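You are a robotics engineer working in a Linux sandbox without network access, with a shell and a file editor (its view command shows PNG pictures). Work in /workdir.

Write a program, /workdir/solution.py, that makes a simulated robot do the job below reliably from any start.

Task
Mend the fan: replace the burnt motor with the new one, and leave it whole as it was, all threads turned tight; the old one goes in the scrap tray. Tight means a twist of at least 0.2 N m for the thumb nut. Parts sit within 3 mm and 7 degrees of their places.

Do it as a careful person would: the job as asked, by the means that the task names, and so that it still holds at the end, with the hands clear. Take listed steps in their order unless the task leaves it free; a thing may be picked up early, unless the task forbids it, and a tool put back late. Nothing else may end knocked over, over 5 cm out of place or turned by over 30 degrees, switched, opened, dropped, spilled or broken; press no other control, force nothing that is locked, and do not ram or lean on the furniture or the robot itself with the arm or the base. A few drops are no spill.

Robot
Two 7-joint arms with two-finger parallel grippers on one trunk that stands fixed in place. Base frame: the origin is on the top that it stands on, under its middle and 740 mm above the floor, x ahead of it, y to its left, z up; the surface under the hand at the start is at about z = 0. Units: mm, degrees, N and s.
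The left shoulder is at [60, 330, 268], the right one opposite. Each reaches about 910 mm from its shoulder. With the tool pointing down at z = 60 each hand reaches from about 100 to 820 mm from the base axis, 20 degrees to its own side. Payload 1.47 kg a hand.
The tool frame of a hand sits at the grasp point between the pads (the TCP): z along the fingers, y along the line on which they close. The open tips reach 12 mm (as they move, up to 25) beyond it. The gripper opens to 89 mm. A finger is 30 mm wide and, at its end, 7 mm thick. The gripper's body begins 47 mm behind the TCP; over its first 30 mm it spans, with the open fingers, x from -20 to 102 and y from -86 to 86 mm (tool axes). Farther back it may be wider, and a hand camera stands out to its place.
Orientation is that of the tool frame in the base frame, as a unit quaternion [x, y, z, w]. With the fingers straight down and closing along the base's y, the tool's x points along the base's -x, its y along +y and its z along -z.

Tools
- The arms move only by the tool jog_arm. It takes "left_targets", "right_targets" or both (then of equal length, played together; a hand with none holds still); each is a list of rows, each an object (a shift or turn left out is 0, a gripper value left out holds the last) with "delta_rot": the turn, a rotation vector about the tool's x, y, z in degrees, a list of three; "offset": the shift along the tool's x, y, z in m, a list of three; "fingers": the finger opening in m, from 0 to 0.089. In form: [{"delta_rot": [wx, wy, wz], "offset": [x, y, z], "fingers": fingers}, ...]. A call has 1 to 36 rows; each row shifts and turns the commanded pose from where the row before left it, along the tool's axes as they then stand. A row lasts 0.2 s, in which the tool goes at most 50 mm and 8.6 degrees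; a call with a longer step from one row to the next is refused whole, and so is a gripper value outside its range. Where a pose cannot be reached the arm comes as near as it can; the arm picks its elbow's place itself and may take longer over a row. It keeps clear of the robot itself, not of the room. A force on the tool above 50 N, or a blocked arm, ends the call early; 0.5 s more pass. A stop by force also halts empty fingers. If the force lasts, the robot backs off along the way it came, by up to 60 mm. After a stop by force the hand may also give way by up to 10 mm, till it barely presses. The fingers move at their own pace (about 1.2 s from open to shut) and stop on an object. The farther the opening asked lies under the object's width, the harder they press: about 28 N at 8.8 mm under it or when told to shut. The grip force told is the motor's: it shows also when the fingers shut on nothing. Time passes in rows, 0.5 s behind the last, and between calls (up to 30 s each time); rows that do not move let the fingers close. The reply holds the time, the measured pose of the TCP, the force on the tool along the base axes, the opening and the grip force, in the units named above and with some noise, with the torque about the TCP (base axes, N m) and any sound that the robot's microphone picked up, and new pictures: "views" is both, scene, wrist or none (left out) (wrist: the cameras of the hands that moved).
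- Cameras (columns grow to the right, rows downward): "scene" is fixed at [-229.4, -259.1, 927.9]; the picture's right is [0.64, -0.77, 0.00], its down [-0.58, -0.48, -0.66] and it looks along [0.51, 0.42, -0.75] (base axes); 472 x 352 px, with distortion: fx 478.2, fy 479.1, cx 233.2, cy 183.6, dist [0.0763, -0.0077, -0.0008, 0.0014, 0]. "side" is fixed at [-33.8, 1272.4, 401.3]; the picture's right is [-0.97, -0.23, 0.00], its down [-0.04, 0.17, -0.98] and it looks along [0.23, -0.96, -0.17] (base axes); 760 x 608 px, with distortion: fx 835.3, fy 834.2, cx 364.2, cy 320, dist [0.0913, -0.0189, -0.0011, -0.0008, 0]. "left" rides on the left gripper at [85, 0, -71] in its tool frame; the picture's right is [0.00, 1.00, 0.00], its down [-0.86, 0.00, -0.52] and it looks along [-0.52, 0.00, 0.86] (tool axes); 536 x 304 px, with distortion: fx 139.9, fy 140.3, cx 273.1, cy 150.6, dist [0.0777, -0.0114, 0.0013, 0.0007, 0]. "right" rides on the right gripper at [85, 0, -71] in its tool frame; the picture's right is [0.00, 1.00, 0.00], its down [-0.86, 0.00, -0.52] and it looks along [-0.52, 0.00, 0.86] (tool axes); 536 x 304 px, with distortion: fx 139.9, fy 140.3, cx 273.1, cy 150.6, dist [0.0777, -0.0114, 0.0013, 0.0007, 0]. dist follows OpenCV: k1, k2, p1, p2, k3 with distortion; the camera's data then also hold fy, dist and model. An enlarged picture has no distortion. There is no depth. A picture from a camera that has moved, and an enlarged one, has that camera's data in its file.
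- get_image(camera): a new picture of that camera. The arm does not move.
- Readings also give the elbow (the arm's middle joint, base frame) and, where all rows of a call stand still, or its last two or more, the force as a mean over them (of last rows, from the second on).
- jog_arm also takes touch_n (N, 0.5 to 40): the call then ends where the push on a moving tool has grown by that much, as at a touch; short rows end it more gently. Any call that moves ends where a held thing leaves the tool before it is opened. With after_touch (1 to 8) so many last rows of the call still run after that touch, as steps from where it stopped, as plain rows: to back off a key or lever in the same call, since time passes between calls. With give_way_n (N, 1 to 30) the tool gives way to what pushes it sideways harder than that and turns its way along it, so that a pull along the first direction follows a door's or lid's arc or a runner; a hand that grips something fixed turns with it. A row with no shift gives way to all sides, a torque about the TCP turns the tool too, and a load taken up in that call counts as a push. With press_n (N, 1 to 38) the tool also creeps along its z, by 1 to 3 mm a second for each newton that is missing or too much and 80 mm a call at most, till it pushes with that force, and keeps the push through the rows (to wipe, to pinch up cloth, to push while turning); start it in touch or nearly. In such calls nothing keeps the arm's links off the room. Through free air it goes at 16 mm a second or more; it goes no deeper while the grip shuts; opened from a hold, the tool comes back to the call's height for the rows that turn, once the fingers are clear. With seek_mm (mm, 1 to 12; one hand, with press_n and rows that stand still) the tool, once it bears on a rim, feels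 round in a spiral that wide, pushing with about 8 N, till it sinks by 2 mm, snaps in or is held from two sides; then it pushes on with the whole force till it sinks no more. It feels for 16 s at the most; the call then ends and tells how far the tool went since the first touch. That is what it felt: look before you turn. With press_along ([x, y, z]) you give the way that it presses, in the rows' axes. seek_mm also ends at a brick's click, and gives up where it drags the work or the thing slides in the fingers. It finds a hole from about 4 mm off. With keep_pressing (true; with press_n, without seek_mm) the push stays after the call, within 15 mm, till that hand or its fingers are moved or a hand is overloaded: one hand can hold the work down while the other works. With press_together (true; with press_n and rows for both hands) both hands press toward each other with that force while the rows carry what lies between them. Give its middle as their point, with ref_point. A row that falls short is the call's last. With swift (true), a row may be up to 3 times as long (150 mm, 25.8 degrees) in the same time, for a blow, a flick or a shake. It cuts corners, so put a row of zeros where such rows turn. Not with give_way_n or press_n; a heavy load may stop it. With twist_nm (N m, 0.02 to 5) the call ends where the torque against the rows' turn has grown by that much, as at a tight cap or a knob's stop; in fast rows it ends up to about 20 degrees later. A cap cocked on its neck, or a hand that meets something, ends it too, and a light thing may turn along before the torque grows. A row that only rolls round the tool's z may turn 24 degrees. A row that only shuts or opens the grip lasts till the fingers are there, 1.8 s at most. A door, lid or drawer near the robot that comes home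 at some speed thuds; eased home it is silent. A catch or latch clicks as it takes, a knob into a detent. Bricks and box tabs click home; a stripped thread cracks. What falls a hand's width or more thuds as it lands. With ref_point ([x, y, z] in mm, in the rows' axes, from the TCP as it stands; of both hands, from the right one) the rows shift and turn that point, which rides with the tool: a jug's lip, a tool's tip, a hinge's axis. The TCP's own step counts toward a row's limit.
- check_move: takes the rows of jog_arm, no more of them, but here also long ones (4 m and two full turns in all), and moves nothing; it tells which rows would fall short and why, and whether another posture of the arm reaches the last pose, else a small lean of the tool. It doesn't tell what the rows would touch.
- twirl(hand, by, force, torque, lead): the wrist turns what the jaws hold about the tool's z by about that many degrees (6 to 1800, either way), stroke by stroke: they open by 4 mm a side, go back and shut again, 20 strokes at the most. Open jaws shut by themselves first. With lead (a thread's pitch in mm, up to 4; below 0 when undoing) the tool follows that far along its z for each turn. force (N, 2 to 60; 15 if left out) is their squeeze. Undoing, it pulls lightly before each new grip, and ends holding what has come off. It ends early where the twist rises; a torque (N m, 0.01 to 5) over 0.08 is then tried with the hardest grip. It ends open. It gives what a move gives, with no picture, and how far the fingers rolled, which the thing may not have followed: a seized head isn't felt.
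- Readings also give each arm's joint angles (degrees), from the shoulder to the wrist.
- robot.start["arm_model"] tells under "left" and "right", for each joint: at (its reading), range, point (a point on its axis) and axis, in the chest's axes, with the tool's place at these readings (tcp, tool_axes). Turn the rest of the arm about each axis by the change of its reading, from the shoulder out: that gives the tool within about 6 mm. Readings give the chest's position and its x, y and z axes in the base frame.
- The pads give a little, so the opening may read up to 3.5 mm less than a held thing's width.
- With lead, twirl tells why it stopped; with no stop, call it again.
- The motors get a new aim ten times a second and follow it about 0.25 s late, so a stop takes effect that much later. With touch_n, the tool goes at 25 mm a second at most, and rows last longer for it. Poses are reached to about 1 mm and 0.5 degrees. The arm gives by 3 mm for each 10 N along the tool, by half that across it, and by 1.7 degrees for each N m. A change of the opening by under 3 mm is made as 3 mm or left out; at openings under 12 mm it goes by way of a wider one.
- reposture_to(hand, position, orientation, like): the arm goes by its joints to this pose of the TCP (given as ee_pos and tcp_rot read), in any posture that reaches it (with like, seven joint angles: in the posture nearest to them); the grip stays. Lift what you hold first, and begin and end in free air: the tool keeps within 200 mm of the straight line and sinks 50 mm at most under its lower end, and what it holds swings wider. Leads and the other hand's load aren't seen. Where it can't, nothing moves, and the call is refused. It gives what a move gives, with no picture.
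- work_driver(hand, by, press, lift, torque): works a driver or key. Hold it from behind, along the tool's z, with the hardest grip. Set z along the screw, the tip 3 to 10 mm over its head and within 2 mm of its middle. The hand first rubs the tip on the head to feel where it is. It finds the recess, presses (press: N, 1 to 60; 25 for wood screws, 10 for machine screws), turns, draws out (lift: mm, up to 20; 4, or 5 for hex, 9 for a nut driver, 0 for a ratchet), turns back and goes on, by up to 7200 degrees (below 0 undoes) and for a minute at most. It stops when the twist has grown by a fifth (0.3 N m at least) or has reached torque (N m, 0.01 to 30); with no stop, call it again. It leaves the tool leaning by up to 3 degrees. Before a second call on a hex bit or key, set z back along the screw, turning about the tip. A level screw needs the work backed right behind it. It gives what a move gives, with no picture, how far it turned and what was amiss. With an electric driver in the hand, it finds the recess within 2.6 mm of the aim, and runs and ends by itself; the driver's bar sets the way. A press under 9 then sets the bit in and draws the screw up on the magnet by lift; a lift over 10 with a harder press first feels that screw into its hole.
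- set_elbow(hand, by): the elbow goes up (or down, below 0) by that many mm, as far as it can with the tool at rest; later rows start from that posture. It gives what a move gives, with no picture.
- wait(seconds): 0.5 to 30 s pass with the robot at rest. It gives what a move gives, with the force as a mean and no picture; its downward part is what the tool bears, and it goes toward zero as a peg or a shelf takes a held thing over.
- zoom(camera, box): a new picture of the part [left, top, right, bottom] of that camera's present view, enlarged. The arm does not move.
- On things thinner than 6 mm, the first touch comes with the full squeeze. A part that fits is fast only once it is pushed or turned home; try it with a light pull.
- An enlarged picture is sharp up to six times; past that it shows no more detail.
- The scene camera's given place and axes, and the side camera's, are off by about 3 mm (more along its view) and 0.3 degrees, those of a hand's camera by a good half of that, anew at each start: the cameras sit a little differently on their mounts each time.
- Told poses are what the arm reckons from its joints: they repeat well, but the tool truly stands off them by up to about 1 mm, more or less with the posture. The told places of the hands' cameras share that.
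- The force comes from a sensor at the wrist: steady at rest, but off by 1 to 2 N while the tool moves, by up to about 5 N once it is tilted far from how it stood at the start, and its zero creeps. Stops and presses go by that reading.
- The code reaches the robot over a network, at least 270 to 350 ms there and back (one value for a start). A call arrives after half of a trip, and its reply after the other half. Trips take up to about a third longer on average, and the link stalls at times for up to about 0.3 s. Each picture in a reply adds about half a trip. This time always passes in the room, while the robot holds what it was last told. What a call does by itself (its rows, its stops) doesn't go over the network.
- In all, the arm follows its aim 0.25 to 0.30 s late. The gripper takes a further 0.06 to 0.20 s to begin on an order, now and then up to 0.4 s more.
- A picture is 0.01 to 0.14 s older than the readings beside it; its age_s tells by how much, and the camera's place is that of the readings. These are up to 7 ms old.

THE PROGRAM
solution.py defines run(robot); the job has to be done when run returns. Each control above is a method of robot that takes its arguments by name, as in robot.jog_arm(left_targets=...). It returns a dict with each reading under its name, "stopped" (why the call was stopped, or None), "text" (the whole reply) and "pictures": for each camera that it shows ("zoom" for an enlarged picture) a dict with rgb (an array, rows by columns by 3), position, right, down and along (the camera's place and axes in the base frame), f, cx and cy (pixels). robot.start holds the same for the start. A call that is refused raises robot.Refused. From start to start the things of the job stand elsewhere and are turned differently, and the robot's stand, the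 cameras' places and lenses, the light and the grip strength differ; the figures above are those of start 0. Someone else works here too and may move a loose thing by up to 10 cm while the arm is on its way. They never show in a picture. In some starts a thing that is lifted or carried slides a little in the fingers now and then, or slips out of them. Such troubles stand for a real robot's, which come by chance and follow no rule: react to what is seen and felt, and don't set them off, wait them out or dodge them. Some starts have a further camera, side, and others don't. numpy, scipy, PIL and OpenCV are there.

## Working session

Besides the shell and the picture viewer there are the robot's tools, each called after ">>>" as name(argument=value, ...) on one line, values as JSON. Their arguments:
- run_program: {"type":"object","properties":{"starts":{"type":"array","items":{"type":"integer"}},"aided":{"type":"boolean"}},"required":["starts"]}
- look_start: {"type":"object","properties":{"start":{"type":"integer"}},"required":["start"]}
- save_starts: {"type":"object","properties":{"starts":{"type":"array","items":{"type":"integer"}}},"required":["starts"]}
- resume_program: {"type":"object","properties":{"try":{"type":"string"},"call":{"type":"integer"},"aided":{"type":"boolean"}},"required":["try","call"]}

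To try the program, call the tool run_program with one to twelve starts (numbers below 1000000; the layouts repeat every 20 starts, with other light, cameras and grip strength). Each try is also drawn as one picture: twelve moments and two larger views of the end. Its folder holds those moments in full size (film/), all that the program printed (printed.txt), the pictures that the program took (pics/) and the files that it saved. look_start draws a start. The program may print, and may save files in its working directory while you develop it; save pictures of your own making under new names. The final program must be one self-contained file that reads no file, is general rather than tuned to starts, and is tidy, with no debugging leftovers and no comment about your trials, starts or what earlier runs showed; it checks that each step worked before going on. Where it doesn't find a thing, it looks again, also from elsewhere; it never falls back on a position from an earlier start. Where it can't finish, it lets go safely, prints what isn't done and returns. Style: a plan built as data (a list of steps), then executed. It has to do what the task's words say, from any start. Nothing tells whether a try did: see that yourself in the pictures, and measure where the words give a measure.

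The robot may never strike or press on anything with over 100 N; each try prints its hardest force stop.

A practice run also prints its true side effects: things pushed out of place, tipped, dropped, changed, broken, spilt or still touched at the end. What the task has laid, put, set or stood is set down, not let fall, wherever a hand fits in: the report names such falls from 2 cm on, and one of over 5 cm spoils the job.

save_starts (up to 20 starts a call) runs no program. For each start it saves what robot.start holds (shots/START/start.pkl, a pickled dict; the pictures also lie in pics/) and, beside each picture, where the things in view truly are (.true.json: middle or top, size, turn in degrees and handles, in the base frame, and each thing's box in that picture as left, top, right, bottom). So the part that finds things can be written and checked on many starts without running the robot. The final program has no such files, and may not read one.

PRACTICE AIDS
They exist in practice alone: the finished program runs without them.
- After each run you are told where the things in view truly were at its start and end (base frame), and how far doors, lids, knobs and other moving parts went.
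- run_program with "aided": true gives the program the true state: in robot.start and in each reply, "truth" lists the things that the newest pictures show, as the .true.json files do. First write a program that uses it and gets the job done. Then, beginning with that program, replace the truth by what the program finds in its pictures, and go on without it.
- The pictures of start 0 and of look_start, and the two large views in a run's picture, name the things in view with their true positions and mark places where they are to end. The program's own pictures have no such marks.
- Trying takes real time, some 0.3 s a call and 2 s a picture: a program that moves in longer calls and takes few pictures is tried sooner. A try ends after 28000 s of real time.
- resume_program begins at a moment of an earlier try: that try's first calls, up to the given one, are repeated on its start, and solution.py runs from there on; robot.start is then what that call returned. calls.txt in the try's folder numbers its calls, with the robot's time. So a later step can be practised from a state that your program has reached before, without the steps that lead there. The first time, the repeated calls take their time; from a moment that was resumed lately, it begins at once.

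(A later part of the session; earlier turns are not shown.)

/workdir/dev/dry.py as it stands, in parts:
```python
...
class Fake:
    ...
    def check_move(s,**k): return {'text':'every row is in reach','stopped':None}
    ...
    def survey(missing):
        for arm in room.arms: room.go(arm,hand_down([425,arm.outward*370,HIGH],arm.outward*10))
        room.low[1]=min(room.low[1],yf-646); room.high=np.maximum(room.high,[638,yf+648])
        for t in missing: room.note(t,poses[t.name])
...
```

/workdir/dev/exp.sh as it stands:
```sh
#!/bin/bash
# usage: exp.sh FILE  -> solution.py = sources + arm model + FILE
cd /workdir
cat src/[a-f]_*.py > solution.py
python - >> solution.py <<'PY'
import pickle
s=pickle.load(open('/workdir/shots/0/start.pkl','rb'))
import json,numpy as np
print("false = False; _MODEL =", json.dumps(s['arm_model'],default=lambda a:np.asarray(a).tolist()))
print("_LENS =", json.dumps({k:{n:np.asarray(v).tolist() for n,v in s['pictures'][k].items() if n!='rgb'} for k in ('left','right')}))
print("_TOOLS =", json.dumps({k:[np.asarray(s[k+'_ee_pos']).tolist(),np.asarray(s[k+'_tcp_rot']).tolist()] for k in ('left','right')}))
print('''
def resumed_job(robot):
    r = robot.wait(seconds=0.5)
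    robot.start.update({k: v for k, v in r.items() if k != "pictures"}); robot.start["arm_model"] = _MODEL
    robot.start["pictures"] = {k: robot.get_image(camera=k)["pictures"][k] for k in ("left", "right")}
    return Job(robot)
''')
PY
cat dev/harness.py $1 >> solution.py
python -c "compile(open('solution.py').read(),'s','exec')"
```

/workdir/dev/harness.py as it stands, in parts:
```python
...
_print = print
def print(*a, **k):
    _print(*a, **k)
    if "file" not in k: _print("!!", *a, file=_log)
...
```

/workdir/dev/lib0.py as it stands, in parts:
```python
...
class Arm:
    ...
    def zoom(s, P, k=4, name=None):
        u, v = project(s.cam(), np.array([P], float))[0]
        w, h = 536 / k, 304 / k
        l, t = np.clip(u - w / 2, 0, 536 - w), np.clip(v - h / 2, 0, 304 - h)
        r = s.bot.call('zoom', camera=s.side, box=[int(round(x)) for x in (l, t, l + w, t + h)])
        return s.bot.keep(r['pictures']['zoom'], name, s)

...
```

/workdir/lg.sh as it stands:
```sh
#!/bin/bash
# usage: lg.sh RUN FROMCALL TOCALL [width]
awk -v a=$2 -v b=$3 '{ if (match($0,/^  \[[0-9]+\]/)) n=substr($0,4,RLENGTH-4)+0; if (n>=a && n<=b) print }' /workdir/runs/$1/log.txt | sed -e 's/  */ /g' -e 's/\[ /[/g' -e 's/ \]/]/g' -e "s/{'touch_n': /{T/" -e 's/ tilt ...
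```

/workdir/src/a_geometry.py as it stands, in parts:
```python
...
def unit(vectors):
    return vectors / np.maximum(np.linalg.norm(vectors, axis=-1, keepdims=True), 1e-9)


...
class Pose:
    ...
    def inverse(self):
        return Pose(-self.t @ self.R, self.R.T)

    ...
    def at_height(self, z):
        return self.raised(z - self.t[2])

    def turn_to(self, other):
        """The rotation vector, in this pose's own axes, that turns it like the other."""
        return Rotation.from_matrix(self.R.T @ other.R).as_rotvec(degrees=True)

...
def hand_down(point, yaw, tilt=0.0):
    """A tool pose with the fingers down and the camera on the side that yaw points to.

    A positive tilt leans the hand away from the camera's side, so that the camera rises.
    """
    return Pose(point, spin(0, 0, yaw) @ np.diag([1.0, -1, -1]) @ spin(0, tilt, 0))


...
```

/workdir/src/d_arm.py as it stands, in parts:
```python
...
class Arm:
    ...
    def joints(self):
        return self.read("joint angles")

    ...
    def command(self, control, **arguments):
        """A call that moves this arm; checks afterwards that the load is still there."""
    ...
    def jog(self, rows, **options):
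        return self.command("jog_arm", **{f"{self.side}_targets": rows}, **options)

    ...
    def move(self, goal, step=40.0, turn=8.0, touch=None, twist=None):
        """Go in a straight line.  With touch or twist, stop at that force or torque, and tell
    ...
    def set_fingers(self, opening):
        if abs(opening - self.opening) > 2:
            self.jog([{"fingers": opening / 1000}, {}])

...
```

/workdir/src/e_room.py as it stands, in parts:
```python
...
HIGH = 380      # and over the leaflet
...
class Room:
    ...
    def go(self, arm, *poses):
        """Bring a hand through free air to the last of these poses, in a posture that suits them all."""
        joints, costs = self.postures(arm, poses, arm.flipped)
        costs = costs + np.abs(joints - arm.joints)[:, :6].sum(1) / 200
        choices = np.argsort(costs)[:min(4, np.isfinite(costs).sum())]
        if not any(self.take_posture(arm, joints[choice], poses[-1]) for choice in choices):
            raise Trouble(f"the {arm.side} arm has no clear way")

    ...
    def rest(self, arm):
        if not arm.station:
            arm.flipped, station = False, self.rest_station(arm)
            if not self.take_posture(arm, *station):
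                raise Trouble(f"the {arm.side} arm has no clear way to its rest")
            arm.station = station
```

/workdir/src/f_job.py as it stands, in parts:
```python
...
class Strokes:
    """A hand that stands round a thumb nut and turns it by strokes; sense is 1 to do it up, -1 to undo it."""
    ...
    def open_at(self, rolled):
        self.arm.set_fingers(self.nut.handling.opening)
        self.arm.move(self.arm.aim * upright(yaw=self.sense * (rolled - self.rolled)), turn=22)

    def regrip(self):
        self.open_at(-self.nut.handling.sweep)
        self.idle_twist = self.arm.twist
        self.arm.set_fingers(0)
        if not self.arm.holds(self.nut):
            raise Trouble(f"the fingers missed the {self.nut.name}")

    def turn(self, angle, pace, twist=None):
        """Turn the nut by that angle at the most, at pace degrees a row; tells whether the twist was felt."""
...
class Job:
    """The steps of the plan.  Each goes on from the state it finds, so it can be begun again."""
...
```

```bash
cd /workdir; cat > dev/x5.py <<'E'
def run(robot):
    job = resumed_job(robot); _S["job"] = job; a = job.arms[0]; nut = job.things["first nut"]
    def truth(tag):
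        r = robot.zoom(camera=a.side, box=[200, 60, 350, 260])
        _print("   ", tag, [(t["name"][:9], t["centre"], t["yaw"]) for t in r["truth"] if t["name"] in ("thumb nut", "fan frame") and t["centre"][1] < -20])
    home = a.aim
    def twirl(**k):
        r = a.command("twirl", hand="left", **k); a.aim = a.pose
        _print("twirl", k, [l[:300] for l in r["text"].split("\n") if not l.startswith(("left_j", "left_e", "left_t", "right_", "chest"))], a.joints.round())
        truth("after twirl"); a.set_fingers(37); a.move(home, turn=20)
    def loosen():
        s = Strokes(a, nut, -1); s.regrip(); s.turn(70, 4); s.open_at(0); truth("loosened")
    def own():
        s = Strokes(a, nut, 1); s.turn(170, 4, twist=0.1); truth("run down")
        s.regrip()
        for k in range(12):
            s.turn(4, 2); t = a.twist; a.jog([{}, {}]); truth(f"{s.rolled:.0f} T={t:.2f} {a.twist:.2f} w={a.opening}")
        s.open_at(0)
    def by_twist(limit, pace):
        s = Strokes(a, nut, 1); s.regrip(); felt = s.turn(150, pace, twist=limit); truth(f"twist {limit} felt {felt} rolled {s.rolled:.0f} T={a.twist:.2f} {a.link.readings['stopped']}"); s.open_at(0)
    truth("initial")
    loosen(); own()
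    twirl(by=60, force=60, torque=0.3)
    twirl(by=60, force=60, torque=0.4)
    loosen(); twirl(by=120, force=15, torque=0.2, lead=1)
    loosen(); twirl(by=120, force=15, torque=0.25, lead=1)
    loosen(); twirl(by=120, force=60, torque=0.3, lead=1)
    for limit in (0.15, 0.2, 0.25, 0.3):
        loosen(); by_twist(limit, 2)
    by_twist(0.35, 2)
E
bash dev/exp.sh dev/x5.py
```

```text
(no output)
```

>>> resume_program(try="029_start3", call=115, aided=true)

```text
start 3: the program ran to its end; ended at 538 s after 144 calls; force stops 1, the hardest at 68 N; side effects: none; picture: runs/030_start3/film.png
truly, at the start (base frame, mm): new motor middle [230.0, 105.0, 41.0], turned -1.0 degrees; motor bridge middle [180.0, -40.0, 46.0], turned -90.0 degrees; fan wheel middle [181.0, -41.0, 86.0], turned -90.0 degrees; thumb nut middle [180.0, 14.0, 60.0], turned -90.0 degrees; thumb nut middle [180.0, -94.0, 60.0], turned -90.0 degrees; fan guard middle [180.0, -40.0, 112.0], turned -90.0 degrees; burnt motor middle [193.0, -40.0, 47.0], turned -90.0 degrees; scrap top [240.0, -400.0, 4.0], turned -90.0 degrees; leaflet middle [481.0, -110.0, 133.0], turned -89.0 degrees; fan frame middle [180.0, -40.0, 53.0], turned -90.0 degrees; scrap tray middle [240.0, -400.0, 18.0], turned -90.0 degrees
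truly, at the end (base frame, mm): new motor middle [230.0, 105.0, 41.0], turned -1.0 degrees; grommet middle [178.0, -39.0, 45.0], turned -90.0 degrees; motor bridge middle [178.0, -39.0, 46.0], turned -90.0 degrees; fan wheel middle [173.0, -223.0, 16.0], turned 52.0 degrees; thumb nut middle [178.0, 15.0, 60.0], turned -90.0 degrees; thumb nut middle [179.0, -93.0, 60.0], turned -100.0 degrees; fan guard middle [320.0, 218.0, 14.0], turned -47.0 degrees; burnt motor middle [192.0, -39.0, 47.0], turned -90.0 degrees; scrap top [240.0, -400.0, 4.0], turned -90.0 degrees; fan frame middle [178.0, -39.0, 53.0], turned -90.0 degrees; leaflet middle [481.0, -110.0, 133.0], turned -89.0 degrees; scrap tray middle [240.0, -400.0, 18.0], turned -90.0 degrees
 'fingers rolled: 62.0', 'strokes: 3', 'stopped: the twist at the wrist rose to the torque asked for'] [ 35.  10.  39. 134. -10.  39. -58.]
    after twirl [('thumb nut', [179.0, -93.0, 60.0], -103.0), ('fan frame', [179.0, -39.0, 53.0], -89.0)]
    loosened [('thumb nut', [179.0, -93.0, 60.0], -43.0), ('fan frame', [179.0, -39.0, 53.0], -89.0)]
twirl {'by': 120, 'force': 60, 'torque': 0.3, 'lead': 1} ['time_s: 408.5', 'left_contact_force: [0.2, 0.6, 0.1]', 'left_mean force: [0.27, 0.62, 0.13]', 'left_ft_torque: [-0.09, 0.04, 0.01]', 'left_grip_width: 37.8', 'left_gripper_force: 0.0', 'stops so far: 1, the hardest at 68 N', 'fingers rolled: 79.0', 'strokes: 3', 'stopped: the twist at the wrist rose to the torque asked for'] [ 34.  10.  40. 134. -11.  39. -60.]
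    after twirl [('thumb nut', [179.0, -93.0, 60.0], -104.0), ('fan frame', [179.0, -39.0, 53.0], -89.0)]
    loosened [('thumb nut', [179.0, -93.0, 60.0], -44.0), ('fan frame', [179.0, -39.0, 53.0], -89.0)]
    twist 0.15 felt True rolled -44 T=-0.08 stopped in row 23 (left hand): the torque grew by the amount asked; the commanded pose is now the measured one [('thumb nut', [179.0, -93.0, 60.0], -87.0), ('fan frame', [179.0, -39.0, 53.0], -89.0)]
    loosened [('thumb nut', [179.0, -93.0, 60.0], -17.0), ('fan frame', [178.0, -39.0, 53.0], -90.0)]
    twist 0.2 felt True rolled -5 T=-0.17 stopped in row 7 (left hand): the torque grew by the amount asked; the commanded pose is now the measured one [('thumb nut', [179.0, -93.0, 60.0], -91.0), ('fan frame', [178.0, -39.0, 53.0], -90.0)]
    loosened [('thumb nut', [179.0, -93.0, 60.0], -21.0), ('fan frame', [178.0, -39.0, 53.0], -90.0)]
    twist 0.25 felt True rolled 2 T=-0.20 stopped in row 11 (left hand): the torque grew by the amount asked; the commanded pose is now the measured one [('thumb nut', [179.0, -93.0, 60.0], -96.0), ('fan frame', [178.0, -39.0, 53.0], -90.0)]
    loosened [('thumb nut', [179.0, -93.0, 60.0], -40.0), ('fan frame', [178.0, -39.0, 53.0], -90.0)]
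    twist 0.3 felt True rolled -32 T=-0.01 stopped in row 30 (left hand): the torque grew by the amount asked; the commanded pose is now the measured one [('thumb nut', [179.0, -93.0, 60.0], -97.0), ('fan frame', [179.0, -39.0, 53.0], -89.0)]
    twist 0.35 felt True rolled -65 T=-0.08 stopped in row 13 (left hand): the torque grew by the amount asked; the commanded pose is now the measured one [('thumb nut', [179.0, -93.0, 60.0], -100.0), ('fan frame', [178.0, -39.0, 53.0], -90.0)]
```

```bash
cd /workdir; cat runs/030_start3/printed.txt | sed -e "s/'left_contact_force[^]]*\]', 'left_mean force[^]]*\]', //" -e "s/'stops so far[^']*', //" | cut -c1-330
```

```text
    initial [('thumb nut', [180.0, -93.0, 60.0], -90.0), ('fan frame', [179.0, -39.0, 53.0], -90.0)]
    loosened [('thumb nut', [180.0, -93.0, 60.0], -19.0), ('fan frame', [179.0, -39.0, 53.0], -90.0)]
    run down [('thumb nut', [180.0, -93.0, 60.0], -84.0), ('fan frame', [179.0, -39.0, 53.0], -90.0)]
    -84 T=0.13 0.06 w=24.2 [('thumb nut', [179.0, -93.0, 60.0], -85.0), ('fan frame', [179.0, -39.0, 53.0], -90.0)]
    -80 T=0.14 0.10 w=24.2 [('thumb nut', [179.0, -93.0, 60.0], -88.0), ('fan frame', [179.0, -39.0, 53.0], -90.0)]
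    -76 T=0.22 0.11 w=23.8 [('thumb nut', [179.0, -93.0, 60.0], -91.0), ('fan frame', [179.0, -39.0, 53.0], -90.0)]
    -72 T=0.24 0.11 w=23.8 [('thumb nut', [179.0, -93.0, 60.0], -94.0), ('fan frame', [179.0, -39.0, 53.0], -90.0)]
    -68 T=0.26 0.19 w=24.2 [('thumb nut', [179.0, -93.0, 60.0], -97.0), ('fan frame', [179.0, -39.0, 53.0], -90.0)]
    -64 T=0.37 0.20 w=24.2 [('thumb nut', [179.0, -93.0, 60.0], -100.0), ('fan frame', [179.0, -39.0, 53.0], -90.0)]
    -60 T=0.34 0.21 w=24.2 [('thumb nut', [179.0, -93.0, 60.0], -103.0), ('fan frame', [179.0, -39.0, 53.0], -90.0)]
    -56 T=0.28 0.23 w=24.6 [('thumb nut', [179.0, -93.0, 60.0], -103.0), ('fan frame', [179.0, -39.0, 53.0], -90.0)]
    -52 T=0.26 0.20 w=25.0 [('thumb nut', [179.0, -93.0, 60.0], -104.0), ('fan frame', [179.0, -39.0, 53.0], -90.0)]
    -48 T=0.27 0.09 w=25.0 [('thumb nut', [179.0, -93.0, 60.0], -104.0), ('fan frame', [179.0, -39.0, 53.0], -90.0)]
    -44 T=0.22 0.17 w=25.0 [('thumb nut', [179.0, -93.0, 60.0], -105.0), ('fan frame', [179.0, -39.0, 53.0], -90.0)]
    -40 T=0.19 0.06 w=25.0 [('thumb nut', [179.0, -93.0, 60.0], -105.0), ('fan frame', [179.0, -39.0, 53.0], -90.0)]
twirl {'by': 60, 'force': 60, 'torque': 0.3} ['time_s: 300.1', 'left_ft_torque: [-0.03, -0.02, 0.0]', 'left_grip_width: 36.7', 'left_gripper_force: 0.0', 'fingers rolled: 60.0', 'strokes: 2'] [ 48.   9.  26. 134.  -6.  38. -42.]
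    after twirl [('thumb nut', [179.0, -92.0, 60.0], -106.0), ('fan frame', [179.0, -38.0, 53.0], -90.0)]
twirl {'by': 60, 'force': 60, 'torque': 0.4} ['time_s: 320.6', 'left_ft_torque: [-0.08, 0.08, 0.01]', 'left_grip_width: 36.7', 'left_gripper_force: 0.2', 'fingers rolled: 60.0', 'strokes: 2'] [ 39.  10.  35. 134.  -8.  39. -43.]
    after twirl [('thumb nut', [179.0, -92.0, 60.0], -107.0), ('fan frame', [179.0, -38.0, 53.0], -90.0)]
    loosened [('thumb nut', [180.0, -94.0, 60.0], -80.0), ('fan frame', [179.0, -40.0, 53.0], -89.0)]
twirl {'by': 120, 'force': 15, 'torque': 0.2, 'lead': 1} ['time_s: 348.9', 'left_ft_torque: [-0.01, 0.06, 0.02]', 'left_grip_width: 37.1', 'left_gripper_force: 0.0', 'fingers rolled: 30.0', 'strokes: 2', 'stopped: the twist at the wrist rose to the torque asked for'] [ 44.   9.  30. 134.  -7.  39.  12.]
    after twirl [('thumb nut', [180.0, -94.0, 60.0], -99.0), ('fan frame', [179.0, -40.0, 53.0], -89.0)]
    loosened [('thumb nut', [179.0, -93.0, 60.0], -42.0), ('fan frame', [179.0, -39.0, 53.0], -89.0)]
twirl {'by': 120, 'force': 15, 'torque': 0.25, 'lead': 1} ['time_s: 377.7', 'left_ft_torque: [-0.14, 0.03, 0.0]', 'left_grip_width: 37.8', 'left_gripper_force: 0.1', 'fingers rolled: 62.0', 'strokes: 3', 'stopped: the twist at the wrist rose to the torque asked for'] [ 35.  10.  39. 134. -10.  39. -58.]
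    after twirl [('thumb nut', [179.0, -93.0, 60.0], -103.0), ('fan frame', [179.0, -39.0, 53.0], -89.0)]
    loosened [('thumb nut', [179.0, -93.0, 60.0], -43.0), ('fan frame', [179.0, -39.0, 53.0], -89.0)]
twirl {'by': 120, 'force': 60, 'torque': 0.3, 'lead': 1} ['time_s: 408.5', 'left_ft_torque: [-0.09, 0.04, 0.01]', 'left_grip_width: 37.8', 'left_gripper_force: 0.0', 'fingers rolled: 79.0', 'strokes: 3', 'stopped: the twist at the wrist rose to the torque asked for'] [ 34.  10.  40. 134. -11.  39. -60.]
    after twirl [('thumb nut', [179.0, -93.0, 60.0], -104.0), ('fan frame', [179.0, -39.0, 53.0], -89.0)]
    loosened [('thumb nut', [179.0, -93.0, 60.0], -44.0), ('fan frame', [179.0, -39.0, 53.0], -89.0)]
    twist 0.15 felt True rolled -44 T=-0.08 stopped in row 23 (left hand): the torque grew by the amount asked; the commanded pose is now the measured one [('thumb nut', [179.0, -93.0, 60.0], -87.0), ('fan frame', [179.0, -39.0, 53.0], -89.0)]
    loosened [('thumb nut', [179.0, -93.0, 60.0], -17.0), ('fan frame', [178.0, -39.0, 53.0], -90.0)]
    twist 0.2 felt True rolled -5 T=-0.17 stopped in row 7 (left hand): the torque grew by the amount asked; the commanded pose is now the measured one [('thumb nut', [179.0, -93.0, 60.0], -91.0), ('fan frame', [178.0, -39.0, 53.0], -90.0)]
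    loosened [('thumb nut', [179.0, -93.0, 60.0], -21.0), ('fan frame', [178.0, -39.0, 53.0], -90.0)]
    twist 0.25 felt True rolled 2 T=-0.20 stopped in row 11 (left hand): the torque grew by the amount asked; the commanded pose is now the measured one [('thumb nut', [179.0, -93.0, 60.0], -96.0), ('fan frame', [178.0, -39.0, 53.0], -90.0)]
    loosened [('thumb nut', [179.0, -93.0, 60.0], -40.0), ('fan frame', [178.0, -39.0, 53.0], -90.0)]
    twist 0.3 felt True rolled -32 T=-0.01 stopped in row 30 (left hand): the torque grew by the amount asked; the commanded pose is now the measured one [('thumb nut', [179.0, -93.0, 60.0], -97.0), ('fan frame', [179.0, -39.0, 53.0], -89.0)]
    twist 0.35 felt True rolled -65 T=-0.08 stopped in row 13 (left hand): the torque grew by the amount asked; the commanded pose is now the measured one [('thumb nut', [179.0, -93.0, 60.0], -100.0), ('fan frame', [178.0, -39.0, 53.0], -90.0)]
```

```bash
cd /workdir; python - <<'E'
import pickle
for s in (0,3,9,14,2):
    F=pickle.load(open(f'runs/029_start{s}/fits.pkl','rb'))
    t=[f['truth'] for f in F if 'thumb nut' in f['truth'] and 'fan frame' in f['truth']][-1]
    print(s,[(x['centre'],x['yaw'],x['foot_top_z']) for x in t['thumb nut']],t['fan frame'][0]['centre'],t['fan frame'][0]['yaw'])
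E
for s in 1 2 3 18; do echo == $s; ./lg.sh 029_start$s 19 45 220 | grep -v "^ fit" | sed -e 's/ T=.* j=/ j=/' | head -22| cut -c1-170; done
```

```text
0 [([181.0, 166.0, 60.0], 55.0, [52.0, 69.0]), ([180.0, 58.0, 60.0], 58.0, [52.0, 69.0])] [180.0, 112.0, 53.0] -91.0
3 [([179.0, 17.0, 60.0], 54.0, [52.0, 69.0]), ([174.0, -91.0, 60.0], 58.0, [52.0, 69.0])] [176.0, -37.0, 53.0] -93.0
9 [([179.0, 123.0, 60.0], 176.0, [52.0, 69.0]), ([177.0, 15.0, 60.0], 122.0, [52.0, 69.0])] [178.0, 69.0, 53.0] -91.0
14 [([184.0, -82.0, 60.0], 108.0, [52.0, 69.0]), ([179.0, -190.0, 60.0], 59.0, [52.0, 69.0])] [182.0, -136.0, 53.0] -93.0
2 [([111.0, 26.0, 17.0], -71.0, [-1.0, 34.0]), ([177.0, -41.0, 60.0], -179.0, [52.0, 69.0])] [178.0, 13.0, 53.0] -91.0
== 1
 [19] t=32 l repo p=[404.6 291.2 339.1] y-37 l26.4 F=[-0.8 -0.5 0.2] j=[67 -26 -59 111 1 96 -23] 
 [20] t=33 l repo p=[465.2 443. 301.2] y25 l20.6 F=[-0.5 -0.2 0.3] j=[83 -16 -96 100 -2 93 16] 
 [21] t=36 l repo {'LIKE': [100, 0, -137, 90, 0, 90, 50]} p=[437. 611.9 391.8] y87 l0.1 F=[-0.2 -0.4 0.] j=[87 0 -124 90 0 90 50] 
 [22] t=38 r repo {'LIKE': [84, -26, -36, 123, -18, 79, 81]} p=[354.6 -95.1 310.5] y-26 l2.4 F=[0.2 0.1 -0.1] j=[80 -25 -32 123 -16 78 79] 
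 [23] t=41 r repo {'LIKE': [76, 7, 0, 109, 0, 65, 76]} p=[180.2 159.4 230.3] y0 l0.3 F=[0.1 0.2 0.] j=[81 6 -5 109 0 64 76] 
 [26] t=47 r repo {'LIKE': [76, 7, 0, 109, 0, 65, -104]} p=[179.4 159.4 229.7] y180 l0.2 F=[0. 0. 0.2] j=[68 6 9 109 -1 64 -103] 
 mount [-1.23, -0.08, 0.03, 0.09, -0.06, -0.02] [179.4 160.7 -0.] y-0.1 ERR [-0.6 0.7 -0.] -0.1
== take_off ['guard'] call 28 real 45 cpu 3
 [29] t=54 r repo p=[175.8 214.8 476.6] y33 l69.6 F=[0.6 1. -0.4] j=[106 -21 -24 125 59 13 -35] 
 [30] t=57 r repo p=[215. 41.9 203.5] y-90 l38.1 F=[0.2 0.4 -0.5] j=[146 -46 -60 141 116 -38 35] 
 [31] t=59 r jog_2 [0.0] p=[215.1 42.2 203.7] y-90 l38.1 F=[0.2 0.5 -0.2] j=[146 -46 -61 141 116 -38 35] 
 [33] t=62 r jog_6 p=[214.9 46.4 70.2] y-90 l38.1 F=[0.4 0.7 0.] j=[130 0 -61 151 120 15 43] 
 [34] t=65 r jog_11 {T5} p=[215.2 89. 42.1] y-90 l38.1 F=[0. 0.4 -0.3] j=[128 19 -57 145 122 28 51] 
 [35] t=67 r jog_9 {T3} p=[215.1 88.8 34.4] y-90 l38.1 F=[0.5 0.5 0.2] j=[127 21 -56 145 124 29 50] @7 TOUCH 
 [36] t=69 r jog_4 p=[215.2 89. 34.3] y-90 l38.0 F=[-3.4 -9.3 21.8] j=[127 21 -56 144 124 29 51] 
 [37] t=70 r jog_1 p=[215.2 88.9 34.3] y-90 l38.2 F=[-3.4 -10.8 29.6] j=[127 21 -56 145 124 29 50] 
 [38] t=71 r jog_1 p=[215.1 88.8 34.3] y-90 l38.4 F=[-2.6 -8. 28.] j=[127 21 -56 145 124 30 50] 
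 [39] t=72 r jog_1 p=[215.1 88.7 34.3] y-90 l38.6 F=[-2.1 -6.3 29.6] j=[127 21 -56 145 125 30 49] 
 [40] t=73 r jog_1 p=[215.1 88.7 34.2] y-90 l38.7 F=[-2.4 -6.8 32.2] j=[127 21 -56 145 125 30 49] 
 [41] t=74 l repo p=[437.8 611. 391.8] y87 l0.1 F=[-0.4 -0.1 -0.4] j=[87 0 -124 90 0 90 50] 
 [42] t=77 l repo {'LIKE': [100, -31, -70, 110, -15, 100, -20]} p=[392.7 222.8 300.2] y-59 l22.9 F=[-0.3 0.1 0.2] j=[98 -28 -70 110 -12 99 -22] 
 [43] t=80 l repo p=[180.1 159.8 379.7] y180 l0.3 F=[-0.2 -0.1 -0.1] j=[108 -60 -23 130 -21 107 -90] 
== 2
 [20] t=35 l repo p=[183.3 13.5 379.9] y-180 l0.2 F=[0.3 -1.2 0.1] j=[68 -26 1 117 0 89 -112] 
 [21] t=37 l repo p=[466.8 308.9 371.] y-35 l21.0 F=[0.5 0. -0.2] j=[66 -17 -63 101 5 93 -32] 
 [22] t=40 l repo {'LIKE': [100, 0, -123, 90, 0, 90, 50]} p=[495. 511.1 392.2] y73 l0.2 F=[0.2 0. 0.] j=[89 0 -112 90 0 90 50] 
 [23] t=43 r repo p=[342. -238. 311.] y-34 l9.5 F=[0.1 0. 0.3] j=[69 -44 -40 130 -17 89 74] 
 [24] t=45 r repo p=[179.2 10. 229.7] y-0 l0.1 F=[0. -0.1 0.3] j=[68 -21 2 138 1 64 70] 
 [27] t=51 r repo p=[180.3 9.5 229.6] y180 l0.1 F=[0. 0.1 0.3] j=[70 -21 1 138 0 63 -110] 
 mount [-1.34, -0.84, -2.65, 0.07, -0.12, -0.05] [179.8 10.5 -0.1] y0.1 ERR [-0.2 0.5 -0.1] 0.1
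== take_off ['guard'] call 29 real 52 cpu 3
 [30] t=59 r repo {'LIKE': [71, -45, -41, 129, -17, 90, -16]} p=[342.4 -238. 310.9] y56 l10.6 F=[0.1 0. 0.4] j=[68 -43 -40 130 -16 89 -18] 
 [31] t=61 r repo p=[451.9 -331.6 274.6] y-5 l20.5 F=[0. 0.4 0.3] j=[85 -20 -81 110 -6 90 15] 
 [32] t=63 r repo {'LIKE': [100, 0, -119, 90, 0, 90, 50]} p=[504.9 -485.9 392.2] y-69 l0.3 F=[0. -0.1 0.3] j=[90 -1 -109 90 -1 90 51] 
 [33] t=65 l repo p=[495.2 511.1 391.4] y73 l0.2 F=[0.1 0. 0.2] j=[89 0 -111 90 0 90 50] 
 [34] t=67 l repo p=[618.3 521.3 476.1] y69 l66.9 F=[-2.5 -0.4 -1.5] j=[65 -25 -85 101 41 50 40] 
 [35] t=70 l repo {'LIKE': [41, -49, -59, 111, 82, 10, 30]} p=[496.5 698.5 597.1] y72 l102.4 F=[0.3 0.1 0.] j=[36 -42 -60 111 89 17 29] 
 [36] t=73 l repo p=[536.5 294.3 451.1] y114 l76.2 F=[0.3 0.1 0.1] j=[79 -58 -46 126 114 -27 19] 
 [37] t=75 l repo p=[215.6 129.4 320.1] y90 l38.1 F=[0.3 0.1 -0.2] j=[117 -68 -32 139 145 -65 6] 
 [38] t=77 l repo p=[215.7 129.5 204.3] y90 l38.0 F=[0.2 0. 0.1] j=[111 -73 -44 158 134 -51 7] 
 [39] t=79 l jog_2 [0.0] p=[215.9 129.6 204.5] y90 l38.0 F=[0.3 0.1 0.] j=[111 -73 -44 158 134 -52 7] 
 [41] t=82 l jog_6 p=[216. 123.2 70.] y90 l37.9 F=[0. -0.3 0.3] j=[105 -55 -65 172 108 -21 17] 
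 [42] t=86 l jog_11 {T5} p=[216.7 82. 42.7] y90 l38.0 F=[0.6 0. 0.] j=[102 -18 -53 168 119 12 20] 
 [43] t=88 l jog_9 {T3} p=[216.2 82. 34.3] y90 l37.9 F=[0.5 0.3 0.5] j=[102 -15 -54 168 120 15 19] @7 TOUCH 
 [44] t=90 l jog_4 p=[216.3 81.9 34.2] y90 l38.0 F=[-5.3 10.1 28.5] j=[102 -14 -54 168 120 16 19] 
== 3
 [20] t=34 l repo {'LIKE': [75, -43, -41, 129, -19, 88, -13]} p=[347.6 211.7 310.9] y-57 l7.9 F=[0.2 0.1 -0.1] j=[72 -41 -39 129 -17 87 -15] 
 [21] t=36 l repo {'LIKE': [88, -21, -78, 110, -9, 89, 18]} p=[458.2 307.4 279.9] y4 l17.7 F=[0.1 0.2 0.] j=[86 -18 -78 109 -7 89 16] 
 [22] t=38 l repo {'LIKE': [100, 0, -116, 90, 0, 90, 50]} p=[512.9 460. 392.] y66 l0.2 F=[0.1 0.1 -0.1] j=[92 0 -108 90 0 90 50] 
 [23] t=40 r repo p=[483.1 -536.8 391.6] y-76 l0.1 F=[-0.1 -0.2 -0.6] j=[94 0 -120 90 0 90 50] 
 [24] t=42 r repo {'LIKE': [82, -16, -56, 106, -4, 91, 59]} p=[427.7 -181.1 344.1] y-30 l12.2 F=[0.1 -0.6 -0.8] j=[77 -15 -52 106 -2 91 57] 
 [25] t=44 r repo {'LIKE': [68, -31, 0, 120, 0, 90, 68]} p=[179. -39.7 379.3] y-0 l0.2 F=[0.2 -0.1 -0.1] j=[64 -30 2 120 1 90 66] 
 [26] t=46 r repo p=[179.1 -39.9 230.] y-0 l0.2 F=[0.3 -0.1 -0.2] j=[65 -31 2 145 1 66 66] 
 [29] t=52 r repo p=[179.6 -40. 229.6] y180 l0.3 F=[0. 0. -0.3] j=[68 -31 0 145 0 66 -112] 
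 mount [1.15, -0.23, 2.77, -0.0, 0.02, -0.01] [180.6 -39. -0.] y0.1 ERR [0.6 1. -0.] 0.1
== take_off ['guard'] call 31 real 52 cpu 3
 [32] t=57 r repo p=[179.9 -40. 380.1] y180 l0.3 F=[0.1 -0.1 -0.1] j=[67 -31 0 120 0 90 -112] 
 [33] t=60 r repo {'LIKE': [85, -16, -59, 106, -4, 91, -31]} p=[429.1 -180.5 337.9] y60 l13.1 F=[0.3 0.2 -0.3] j=[81 -14 -56 106 -2 91 -33] 
 [34] t=63 r repo {'LIKE': [100, 0, -126, 90, 0, 90, 50]} p=[483.6 -536.5 391.8] y-76 l0.2 F=[0. 0.2 -0.4] j=[87 0 -113 90 0 90 50] 
 [35] t=64 l repo p=[513. 459.9 391.9] y66 l0.1 F=[-0.1 -0.2 0.] j=[92 0 -108 90 0 90 50] 
 [36] t=66 l repo {'LIKE': [72, -24, -83, 100, 41, 50, 40]} p=[610. 402.3 419.3] y59 l48.4 F=[-1.8 0.6 0.8] j=[71 -17 -83 102 30 60 41] stopped (left hand): the force on 
!! Beginning a step again: the left arm was stopped: stopped (left hand): the force on the tool passed its limit at 68 N (the readings are from after the stop); the comma
 [37] t=70 l repo {'LIKE': [100, 0, -116, 90, 0, 90, 50]} p=[513.2 459.9 392.1] y66 l0.3 F=[0.1 -0.1 -0.4] j=[89 0 -105 90 0 90 50] 
 [38] t=73 r repo p=[328.3 -349.6 296.7] y25 l47.6 F=[0.7 0.2 -0.4] j=[41 -33 -59 128 12 98 -34] 
 [39] t=76 r repo p=[174.3 -162.3 201.7] y120 l55.1 F=[0.4 0.3 -0.4] j=[19 -50 -21 171 34 83 -124] 
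 [40] t=78 r jog_2 [0.0] p=[174.5 -162.4 201.8] y120 l55.1 F=[0.3 0.3 -0.3] j=[19 -50 -21 171 34 83 -124] 
 [42] t=81 r jog_6 p=[171.4 -157.8 68.] y120 l55.2 F=[0.4 0.4 -0.2] j=[43 -18 -40 175 48 56 -154] 
 [43] t=85 r jog_11 {T5} p=[149.7 -121.2 39.8] y120 l55.1 F=[0.8 0.2 -0.3] j=[94 -38 -91 179 31 26 -140] 
== 18
 [21] t=33 l repo p=[181. 14.1 379.8] y180 l0.2 F=[-0.1 -0.2 -0.7] j=[69 -26 0 117 0 89 -111] 
 [22] t=36 l repo p=[466.3 307.4 370.] y-36 l20.8 F=[-0.8 -0.4 0.1] j=[67 -17 -64 101 5 93 -32] 
 [23] t=39 l repo {'LIKE': [100, 0, -123, 90, 0, 90, 50]} p=[494.9 510.9 392.1] y73 l0.2 F=[0.4 -0.2 -0.8] j=[91 0 -113 90 0 90 50] 
 [24] t=41 r repo {'LIKE': [79, -11, -54, 102, 0, 89, 60]} p=[446.7 -156.7 357.7] y-34 l9.8 F=[0.9 0.1 0.1] j=[76 -10 -51 102 1 89 60] 
 [25] t=43 r repo p=[179.4 8.7 379.9] y0 l0.4 F=[0.2 0.1 0.] j=[68 -22 2 114 1 88 70] 
 [26] t=45 r repo {'LIKE': [71, -21, 0, 138, 0, 64, 71]} p=[179.6 9.3 229.9] y0 l0.3 F=[0.3 0.1 -0.5] j=[66 -21 4 138 2 64 69] 
 [29] t=51 r repo p=[179.3 9. 229.9] y180 l0.1 F=[0.5 0.3 0.] j=[70 -21 1 138 0 64 -109] 
 mount [-1.48, -0.92, -0.43, 0.1, -0.1, -0.03] [180.5 9.6 -0.] y-0.1 ERR [0.5 -0.4 -0.] -0.1
== take_off ['guard'] call 31 real 52 cpu 4
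 [32] t=57 r repo p=[179.2 9. 380.5] y180 l0.3 F=[0.4 0. -0.2] j=[69 -22 1 114 0 88 -110] 
 [33] t=60 r repo p=[471.9 -291.3 379.2] y37 l18.8 F=[1.3 0.6 0.4] j=[70 -17 -64 100 3 93 -29] 
 [34] t=62 r repo {'LIKE': [100, 0, -120, 90, 0, 90, 50]} p=[503.5 -488.5 392.5] y-70 l0.2 F=[0.5 0.1 0.] j=[90 0 -109 90 0 90 50] 
 [35] t=64 l repo p=[495.6 510.4 391.6] y73 l0.0 F=[0. 0. -0.5] j=[91 0 -113 90 0 90 50] 
 [36] t=66 l repo p=[620.5 521.8 469.2] y70 l66.2 F=[-3.5 -3. -2.1] j=[66 -24 -86 101 42 50 40] 
 [37] t=69 l repo {'LIKE': [42, -49, -60, 111, 83, 10, 29]} p=[499.9 701.6 588.5] y74 l101.6 F=[1.1 -1.3 -1.5] j=[36 -41 -61 111 90 18 28] 
 [38] t=71 l repo p=[538.8 296.4 447.] y114 l75.7 F=[0.6 -1.3 -0.8] j=[80 -58 -46 125 114 -28 18] 
 [39] t=73 l repo p=[216.8 130.3 320.3] y90 l38.2 F=[-0.4 -0.6 0.1] j=[116 -67 -32 139 146 -64 5] 
 [40] t=75 l repo p=[216.8 128.6 204.1] y90 l38.0 F=[-0.3 -0.8 -0.1] j=[110 -72 -44 158 134 -51 7] 
 [41] t=78 l jog_2 [0.0] p=[216.8 128.5 204.1] y90 l38.1 F=[-0.3 -0.9 -0.1] j=[110 -72 -44 158 134 -51 7] 
 [43] t=80 l jog_6 p=[215.5 124.2 70.1] y90 l38.1 F=[-0.3 -1.1 0.1] j=[105 -56 -65 172 109 -22 15] 
 [44] t=84 l jog_11 {T5} p=[215.7 81.2 42.] y90 l38.0 F=[-0.5 -1. -0.1] j=[105 -19 -56 168 119 11 19] 
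 [45] t=86 l jog_9 {T3} p=[215.8 81.8 34.5] y90 l38.0 F=[-0.5 -1. -0.1] j=[105 -16 -56 168 120 15 18] @7 TOUCH 
```

```bash
cd /workdir; cat dev/dry.py dev/dryall.sh
```

```text
import os; os.environ['OMP_NUM_THREADS']=os.environ['OPENBLAS_NUM_THREADS']='1'
exec(open('/workdir/dev/base.py').read())
V=int(os.environ.get('V',0)); JIT=int(os.environ.get('JIT',0))
class Fake:
    class Refused(Exception): pass
    def __init__(s,n):
        s.start=start_of(n); s.n=n; s.t=0; s.log=[]
    def reply(s,arm,j,pose,stopped=None,**kw):
        lim=np.minimum(j-arm.limits[:,0],arm.limits[:,1]-j).min()
        if lim<0: s.log.append(f'LIMIT {arm.side} {j.round()}')
        r={arm.side+'_joint angles':j,arm.side+'_ee_pos':pose.t,arm.side+'_tcp_rot':Rotation.from_matrix(pose.R).as_quat(),'stopped':stopped,'text':'heard'}
        r.update({arm.side+'_'+k:v for k,v in kw.items()}); return r
    def arm(s,side): return s.job.arms[side=='right']
    def reposture_to(s,hand,position,orientation,like):
        a=s.arm(hand); p=Pose(position,Rotation.from_quat(orientation).as_matrix()); j,ok=a.solve(np.array([like]),p); s.t+=3
        if V>1: print('     swing',hand,p.t.round(),j[0].round())
        return s.reply(a,j[0],p)
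    def check_move(s,**k): return {'text':'every row is in reach','stopped':None}
    def twirl(s,hand,by,**k):
        a=s.arm(hand); s.t+=165
        if by<0: return s.reply(a,a.joints,a.pose,'come off',grip_width=24.8,gripper_force=28)
        return s.reply(a,a.joints,a.pose.raised(-8),'twist',grip_width=37,gripper_force=0)
    def jog_arm(s,left_targets=None,right_targets=None,touch_n=None,twist_nm=None):
        a=s.arm('left' if left_targets else 'right'); p=a.pose; j=a.joints[None]; kw={}; stopped=None; s.t+=.8
        for row in left_targets or right_targets:
            s.t+=.2
            q=p*Pose(np.array(row.get('offset',[0,0,0]))*1000,spin(*row.get('delta_rot',[0,0,0])))
            if 'fingers' in row:
                w=row['fingers']*1000; part=s.part
                if w<20 and part is not None and a.pose.t[2]<150 and a.pose.lean>155: kw=dict(grip_width=part.handling.width,gripper_force=28)
                else: kw=dict(grip_width=w,gripper_force=0)
            if twist_nm and s.step=='screw_on' and s.part.turns>5.8 and abs(a.pose.turn_to(q)[2])>30: stopped='twist'
            if touch_n:
                if a.load and q.t[2]<p.t[2]:
                    c=q*a.grip; seat=s.job.room.seat(a.load)
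                    z=seat.t[2]+{NUT:6,GUARD:5}.get(a.load.shape,0) if np.linalg.norm((c.t-seat.t)[:2])<5 else 4 if a.load.name=='burnt motor' else 0
                    if c.t[2]<z: stopped='as much as was asked'
                elif a.load and s.step=='snap_on' and np.linalg.norm((q*a.grip).t-s.job.room.seat(a.load).t)<9: stopped='as much as was asked'
                elif a.way_back and min(q([15,0,24])[2],q([-15,0,24])[2])<6: stopped='as much as was asked'
            if stopped: break
            j=j+np.eye(7)[6]*row.get('delta_rot',[0,0,0])[2]*-a.outward
            p=q; j,ok=a.solve(j,p)
            if not ok[0]: s.log.append('UNREACHED')
        kw['ft_torque']=[0,0,.3*(kw.get('grip_width',a.opening)<30)]
        return s.reply(a,j[0],p,stopped,**kw)
Arm.push=lambda s,*a,**k: True
LAY=[(110,321,282,-164,503,170),(160,194,308,-5,427,118),(10,26,137,157,394,52),(-40,230,105,-1,481,-110),(110,351,236,178,511,83),(160,189,411,-147,436,35),(-40,176,150,-78,510,-62),(60,270,242,0,474,20),(10,228,210,-152,462,13),(60,323,91,-40,518,110),(60,251,367,78,459,63),(60,184,297,63,425,45),(60,311,303,70,472,20),(60,212,359,145,471,82),(-140,72,138,-161,435,-94),(60,245,206,-64,473,-67),(110,295,269,-140,518,142),(10,193,243,66,437,-81),(10,59,213,-141,493,-66),(-40,144,159,-75,398,3)]
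def setup(n):
    T=truth_of(n%20); P={'truth':list(T.values())}
    yf,mx,my,ma,lx,ly=LAY[n%20]
    poses={'frame':upright(180,yf),'leaflet':truth_pose(P,'leaflet'),'new motor':upright(mx,my,0,ma+90)*Pose([-14,0,0])}
    poses['tray']=upright(240,yf-360)
    if JIT:
        rng=np.random.default_rng(n+1000*JIT)
        for _ in range(200):
            a=rng.uniform(0,6.3); p=upright(*(poses['new motor'].t[:2]+rng.uniform(30,100)*np.array([np.cos(a),np.sin(a)])),0,rng.uniform(0,360))
            if p.t[0]>0 and gap([(NEW_MOTOR,p)],[(FRAME,poses['frame']),(LEAFLET,poses['leaflet']),(MAST,Pose()),(COLUMNS,Pose())],40)>=30: poses['new motor']=p; break
    return poses,yf
def dry(n):
    poses,yf=setup(n); robot=Fake(n); job=Job(robot); robot.job=job; room=job.room; F=job.finder
    def survey(missing):
        for arm in room.arms: room.go(arm,hand_down([425,arm.outward*370,HIGH],arm.outward*10))
        room.low[1]=min(room.low[1],yf-646); room.high=np.maximum(room.high,[638,yf+648])
        for t in missing: room.note(t,poses[t.name])
    F.survey=survey; F.check=lambda *a: None; F.check_grip=lambda a: None; F.sits=lambda *a: True
    class C:
        lookup=Chart.lookup; low=np.array([-100,-800]); cell=3; grid=np.stack(np.meshgrid(np.arange(-100,700,3.),np.arange(-800,900,3.),indexing='ij'),-1)
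        def layer(s,*a):
            g=s.grid; m=((g[...,0]>-65)&(g[...,0]<625)&(g[...,1]>yf-640)&(g[...,1]<yf+655)).astype(np.uint8)
            for sh,p in [(job.things[k].shape,p) for k,p in poses.items()]+[(MAST,Pose())]:
                cv2.fillConvexPoly(m,cv2.convexHull(np.int32((p(sh.points)[:,:2]-[-100,-800])/3)[:,::-1].copy()),0)
            for y in (-330,330): cv2.circle(m,((y+800)//3,160//3),25,0,-1)
            return m
    F.chart=C(); F.watch=lambda a: None
    global fit,calibrate
    fit=lambda v,sh,g,*a,**k:(g,.9); calibrate=lambda v,sh,p:(np.zeros(6),p); Arm.look=lambda *a,**k:None
    out=[]; t0=time.time(); bh=room.best_hold
    def best_hold(part):
        a,w,fl=bh(part); out.append(f'hold:{a.side[0]}{"F"*fl}({w[0].t[0]:.0f},{w[0].t[1]:.0f},{np.degrees(np.arctan2(w[0].R[1,0],w[0].R[0,0])):.0f},{180-w[0].lean:.0f})'); return a,w,fl
    room.best_hold=best_hold
    for step,*names in PLAN:
        robot.step=step.__name__; robot.part=job.things[names[0]] if names and job.things[names[0]].handling else None
        t1=time.time()
        try: job.carry_out(step,names)
        except Trouble as e: out.append(f'FAIL {step.__name__} {names} {e}'); break
        if robot.part and job.working and step is not Job.note_yaw:
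            a=job.working[0]; p=robot.part
            out.append(f"{p.name.split()[0][:4]}:{a.side[0]}{'F' if a.flipped else ''}"+(f"({p.pose.t[0]:.0f},{p.pose.t[1]:.0f})" if p.place!='fan' else ''))
        if V: print('  ',step.__name__,names,out[-1:],round(time.time()-t1,1))
    print(n,f'yf={yf:.0f} motor={poses["new motor"].t[:2].round()} sim={robot.t:.0f} cpu={time.time()-t0:.0f}',' '.join(out),sorted(set(robot.log))[:4],flush=True)
if __name__=='__main__':
    for n in map(int,sys.argv[1:]): dry(n)
(timeout 1500 python dev/dry.py 0 1 2 3 4 5 6 7 8 9 > /tmp/a.txt 2>&1 &  timeout 1500 python dev/dry.py 10 11 12 13 14 15 16 17 18 19 > /tmp/b.txt 2>&1; wait); cat /tmp/a.txt /tmp/b.txt | uniq -c
```

```bash
cd /workdir; cat > dev/x6.py <<'E'
import re
def run(robot):
    job = Job(robot); _S["job"] = job; L, R = job.arms; room = job.room
    for a in job.arms: a.move(a.aim.at_height(HIGH))
    job.finder.survey([job.things[k] for k in ("leaflet", "frame")])
    room.rest(L)
    room.go(R, hand_down([260, 400, 260], 0))
    def probe(a, d, bearing, yaw, tilt, opening, cy):
        xy = np.array([60, cy]) + d * np.array([np.cos(np.radians(bearing)), np.sin(np.radians(bearing))])
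        goal = hand_down([*xy, 20], bearing + yaw, tilt); out = xy + 60 * unit(xy - [60, cy])
        rows, at = [], a.aim
        for p in (hand_down([*out, 200], bearing + yaw, tilt), goal.at_height(150), goal):
            rows.append({"offset": (at.inverse(p.t) / 1000).tolist(), "delta_rot": at.turn_to(p).tolist(), "fingers": opening / 1000}); at = p
        t = robot.check_move(**{a.side + "_targets": rows})["text"]
        m = re.findall(r"row (\d): (.*?); short by ([\d.]+) mm", t)
        return "   ok   " if "fall short" not in t else " ".join(f"{r}{'B' if 'body' in w else 'A' if 'other arm' in w else 'S' if 'itself' in w else '?'}{float(s):.0f}" for r, w, s in m).center(8) or t[:100]
    for opening in (58, 16):
        R.set_fingers(opening)
        for bearing in (29, -20):
            for yaw, tilt in ((-90, 0), (0, 0), (0, -20), (180, 20), (180, 35), (-90, 20)):
                _print(f"open {opening} bearing {bearing} yaw {yaw} tilt {tilt}:", "|".join(probe(R, d, bearing, yaw, tilt, opening, 330) for d in (95, 110, 125, 140, 155, 170, 185)))
E
bash dev/exp.sh dev/x6.py
```

```text
(no output)
```

>>> run_program(starts=[5], aided=true)

```text
start 5: the program crashed; ended at 20 s after 11 calls; force stops 0; side effects: none; picture: runs/031_start5/film.png
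truly, at the start (base frame, mm): new motor middle [189.0, 411.0, 41.0], turned -147.0 degrees; grommet middle [180.0, 160.0, 45.0], turned -90.0 degrees; motor bridge middle [180.0, 160.0, 46.0], turned -90.0 degrees; fan wheel middle [181.0, 159.0, 86.0], turned -90.0 degrees; thumb nut middle [180.0, 214.0, 60.0], turned -90.0 degrees; thumb nut middle [180.0, 106.0, 60.0], turned -90.0 degrees; fan guard middle [180.0, 160.0, 112.0], turned -90.0 degrees; burnt motor middle [194.0, 160.0, 47.0], turned -90.0 degrees; scrap top [240.0, -200.0, 4.0], turned -90.0 degrees; leaflet middle [436.0, 35.0, 133.0], turned -91.0 degrees; fan frame middle [180.0, 160.0, 53.0], turned -90.0 degrees; scrap tray middle [240.0, -200.0, 18.0], turned -90.0 degrees
truly, at the end (base frame, mm): new motor middle [189.0, 411.0, 41.0], turned -147.0 degrees; grommet middle [180.0, 160.0, 45.0], turned -90.0 degrees; motor bridge middle [180.0, 160.0, 46.0], turned -90.0 degrees; fan wheel middle [181.0, 159.0, 86.0], turned -90.0 degrees; thumb nut middle [180.0, 214.0, 60.0], turned -90.0 degrees; thumb nut middle [180.0, 106.0, 60.0], turned -90.0 degrees; fan guard middle [180.0, 160.0, 112.0], turned -90.0 degrees; burnt motor middle [194.0, 160.0, 47.0], turned -90.0 degrees; scrap top [240.0, -200.0, 4.0], turned -90.0 degrees; scrap tray middle [240.0, -200.0, 18.0], turned -90.0 degrees
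Traceback (most recent call last):
  File "solution.py", line 1706, in run
    room.go(R, hand_down([260, 400, 260], 0))
    ~~~~~~~^^^^^^^^^^^^^^^^^^^^^^^^^^^^^^^^^^
  File "solution.py", line 986, in go
    raise Trouble(f"the {arm.side} arm has no clear way")
<run_path>.Trouble: the right arm has no clear way
```

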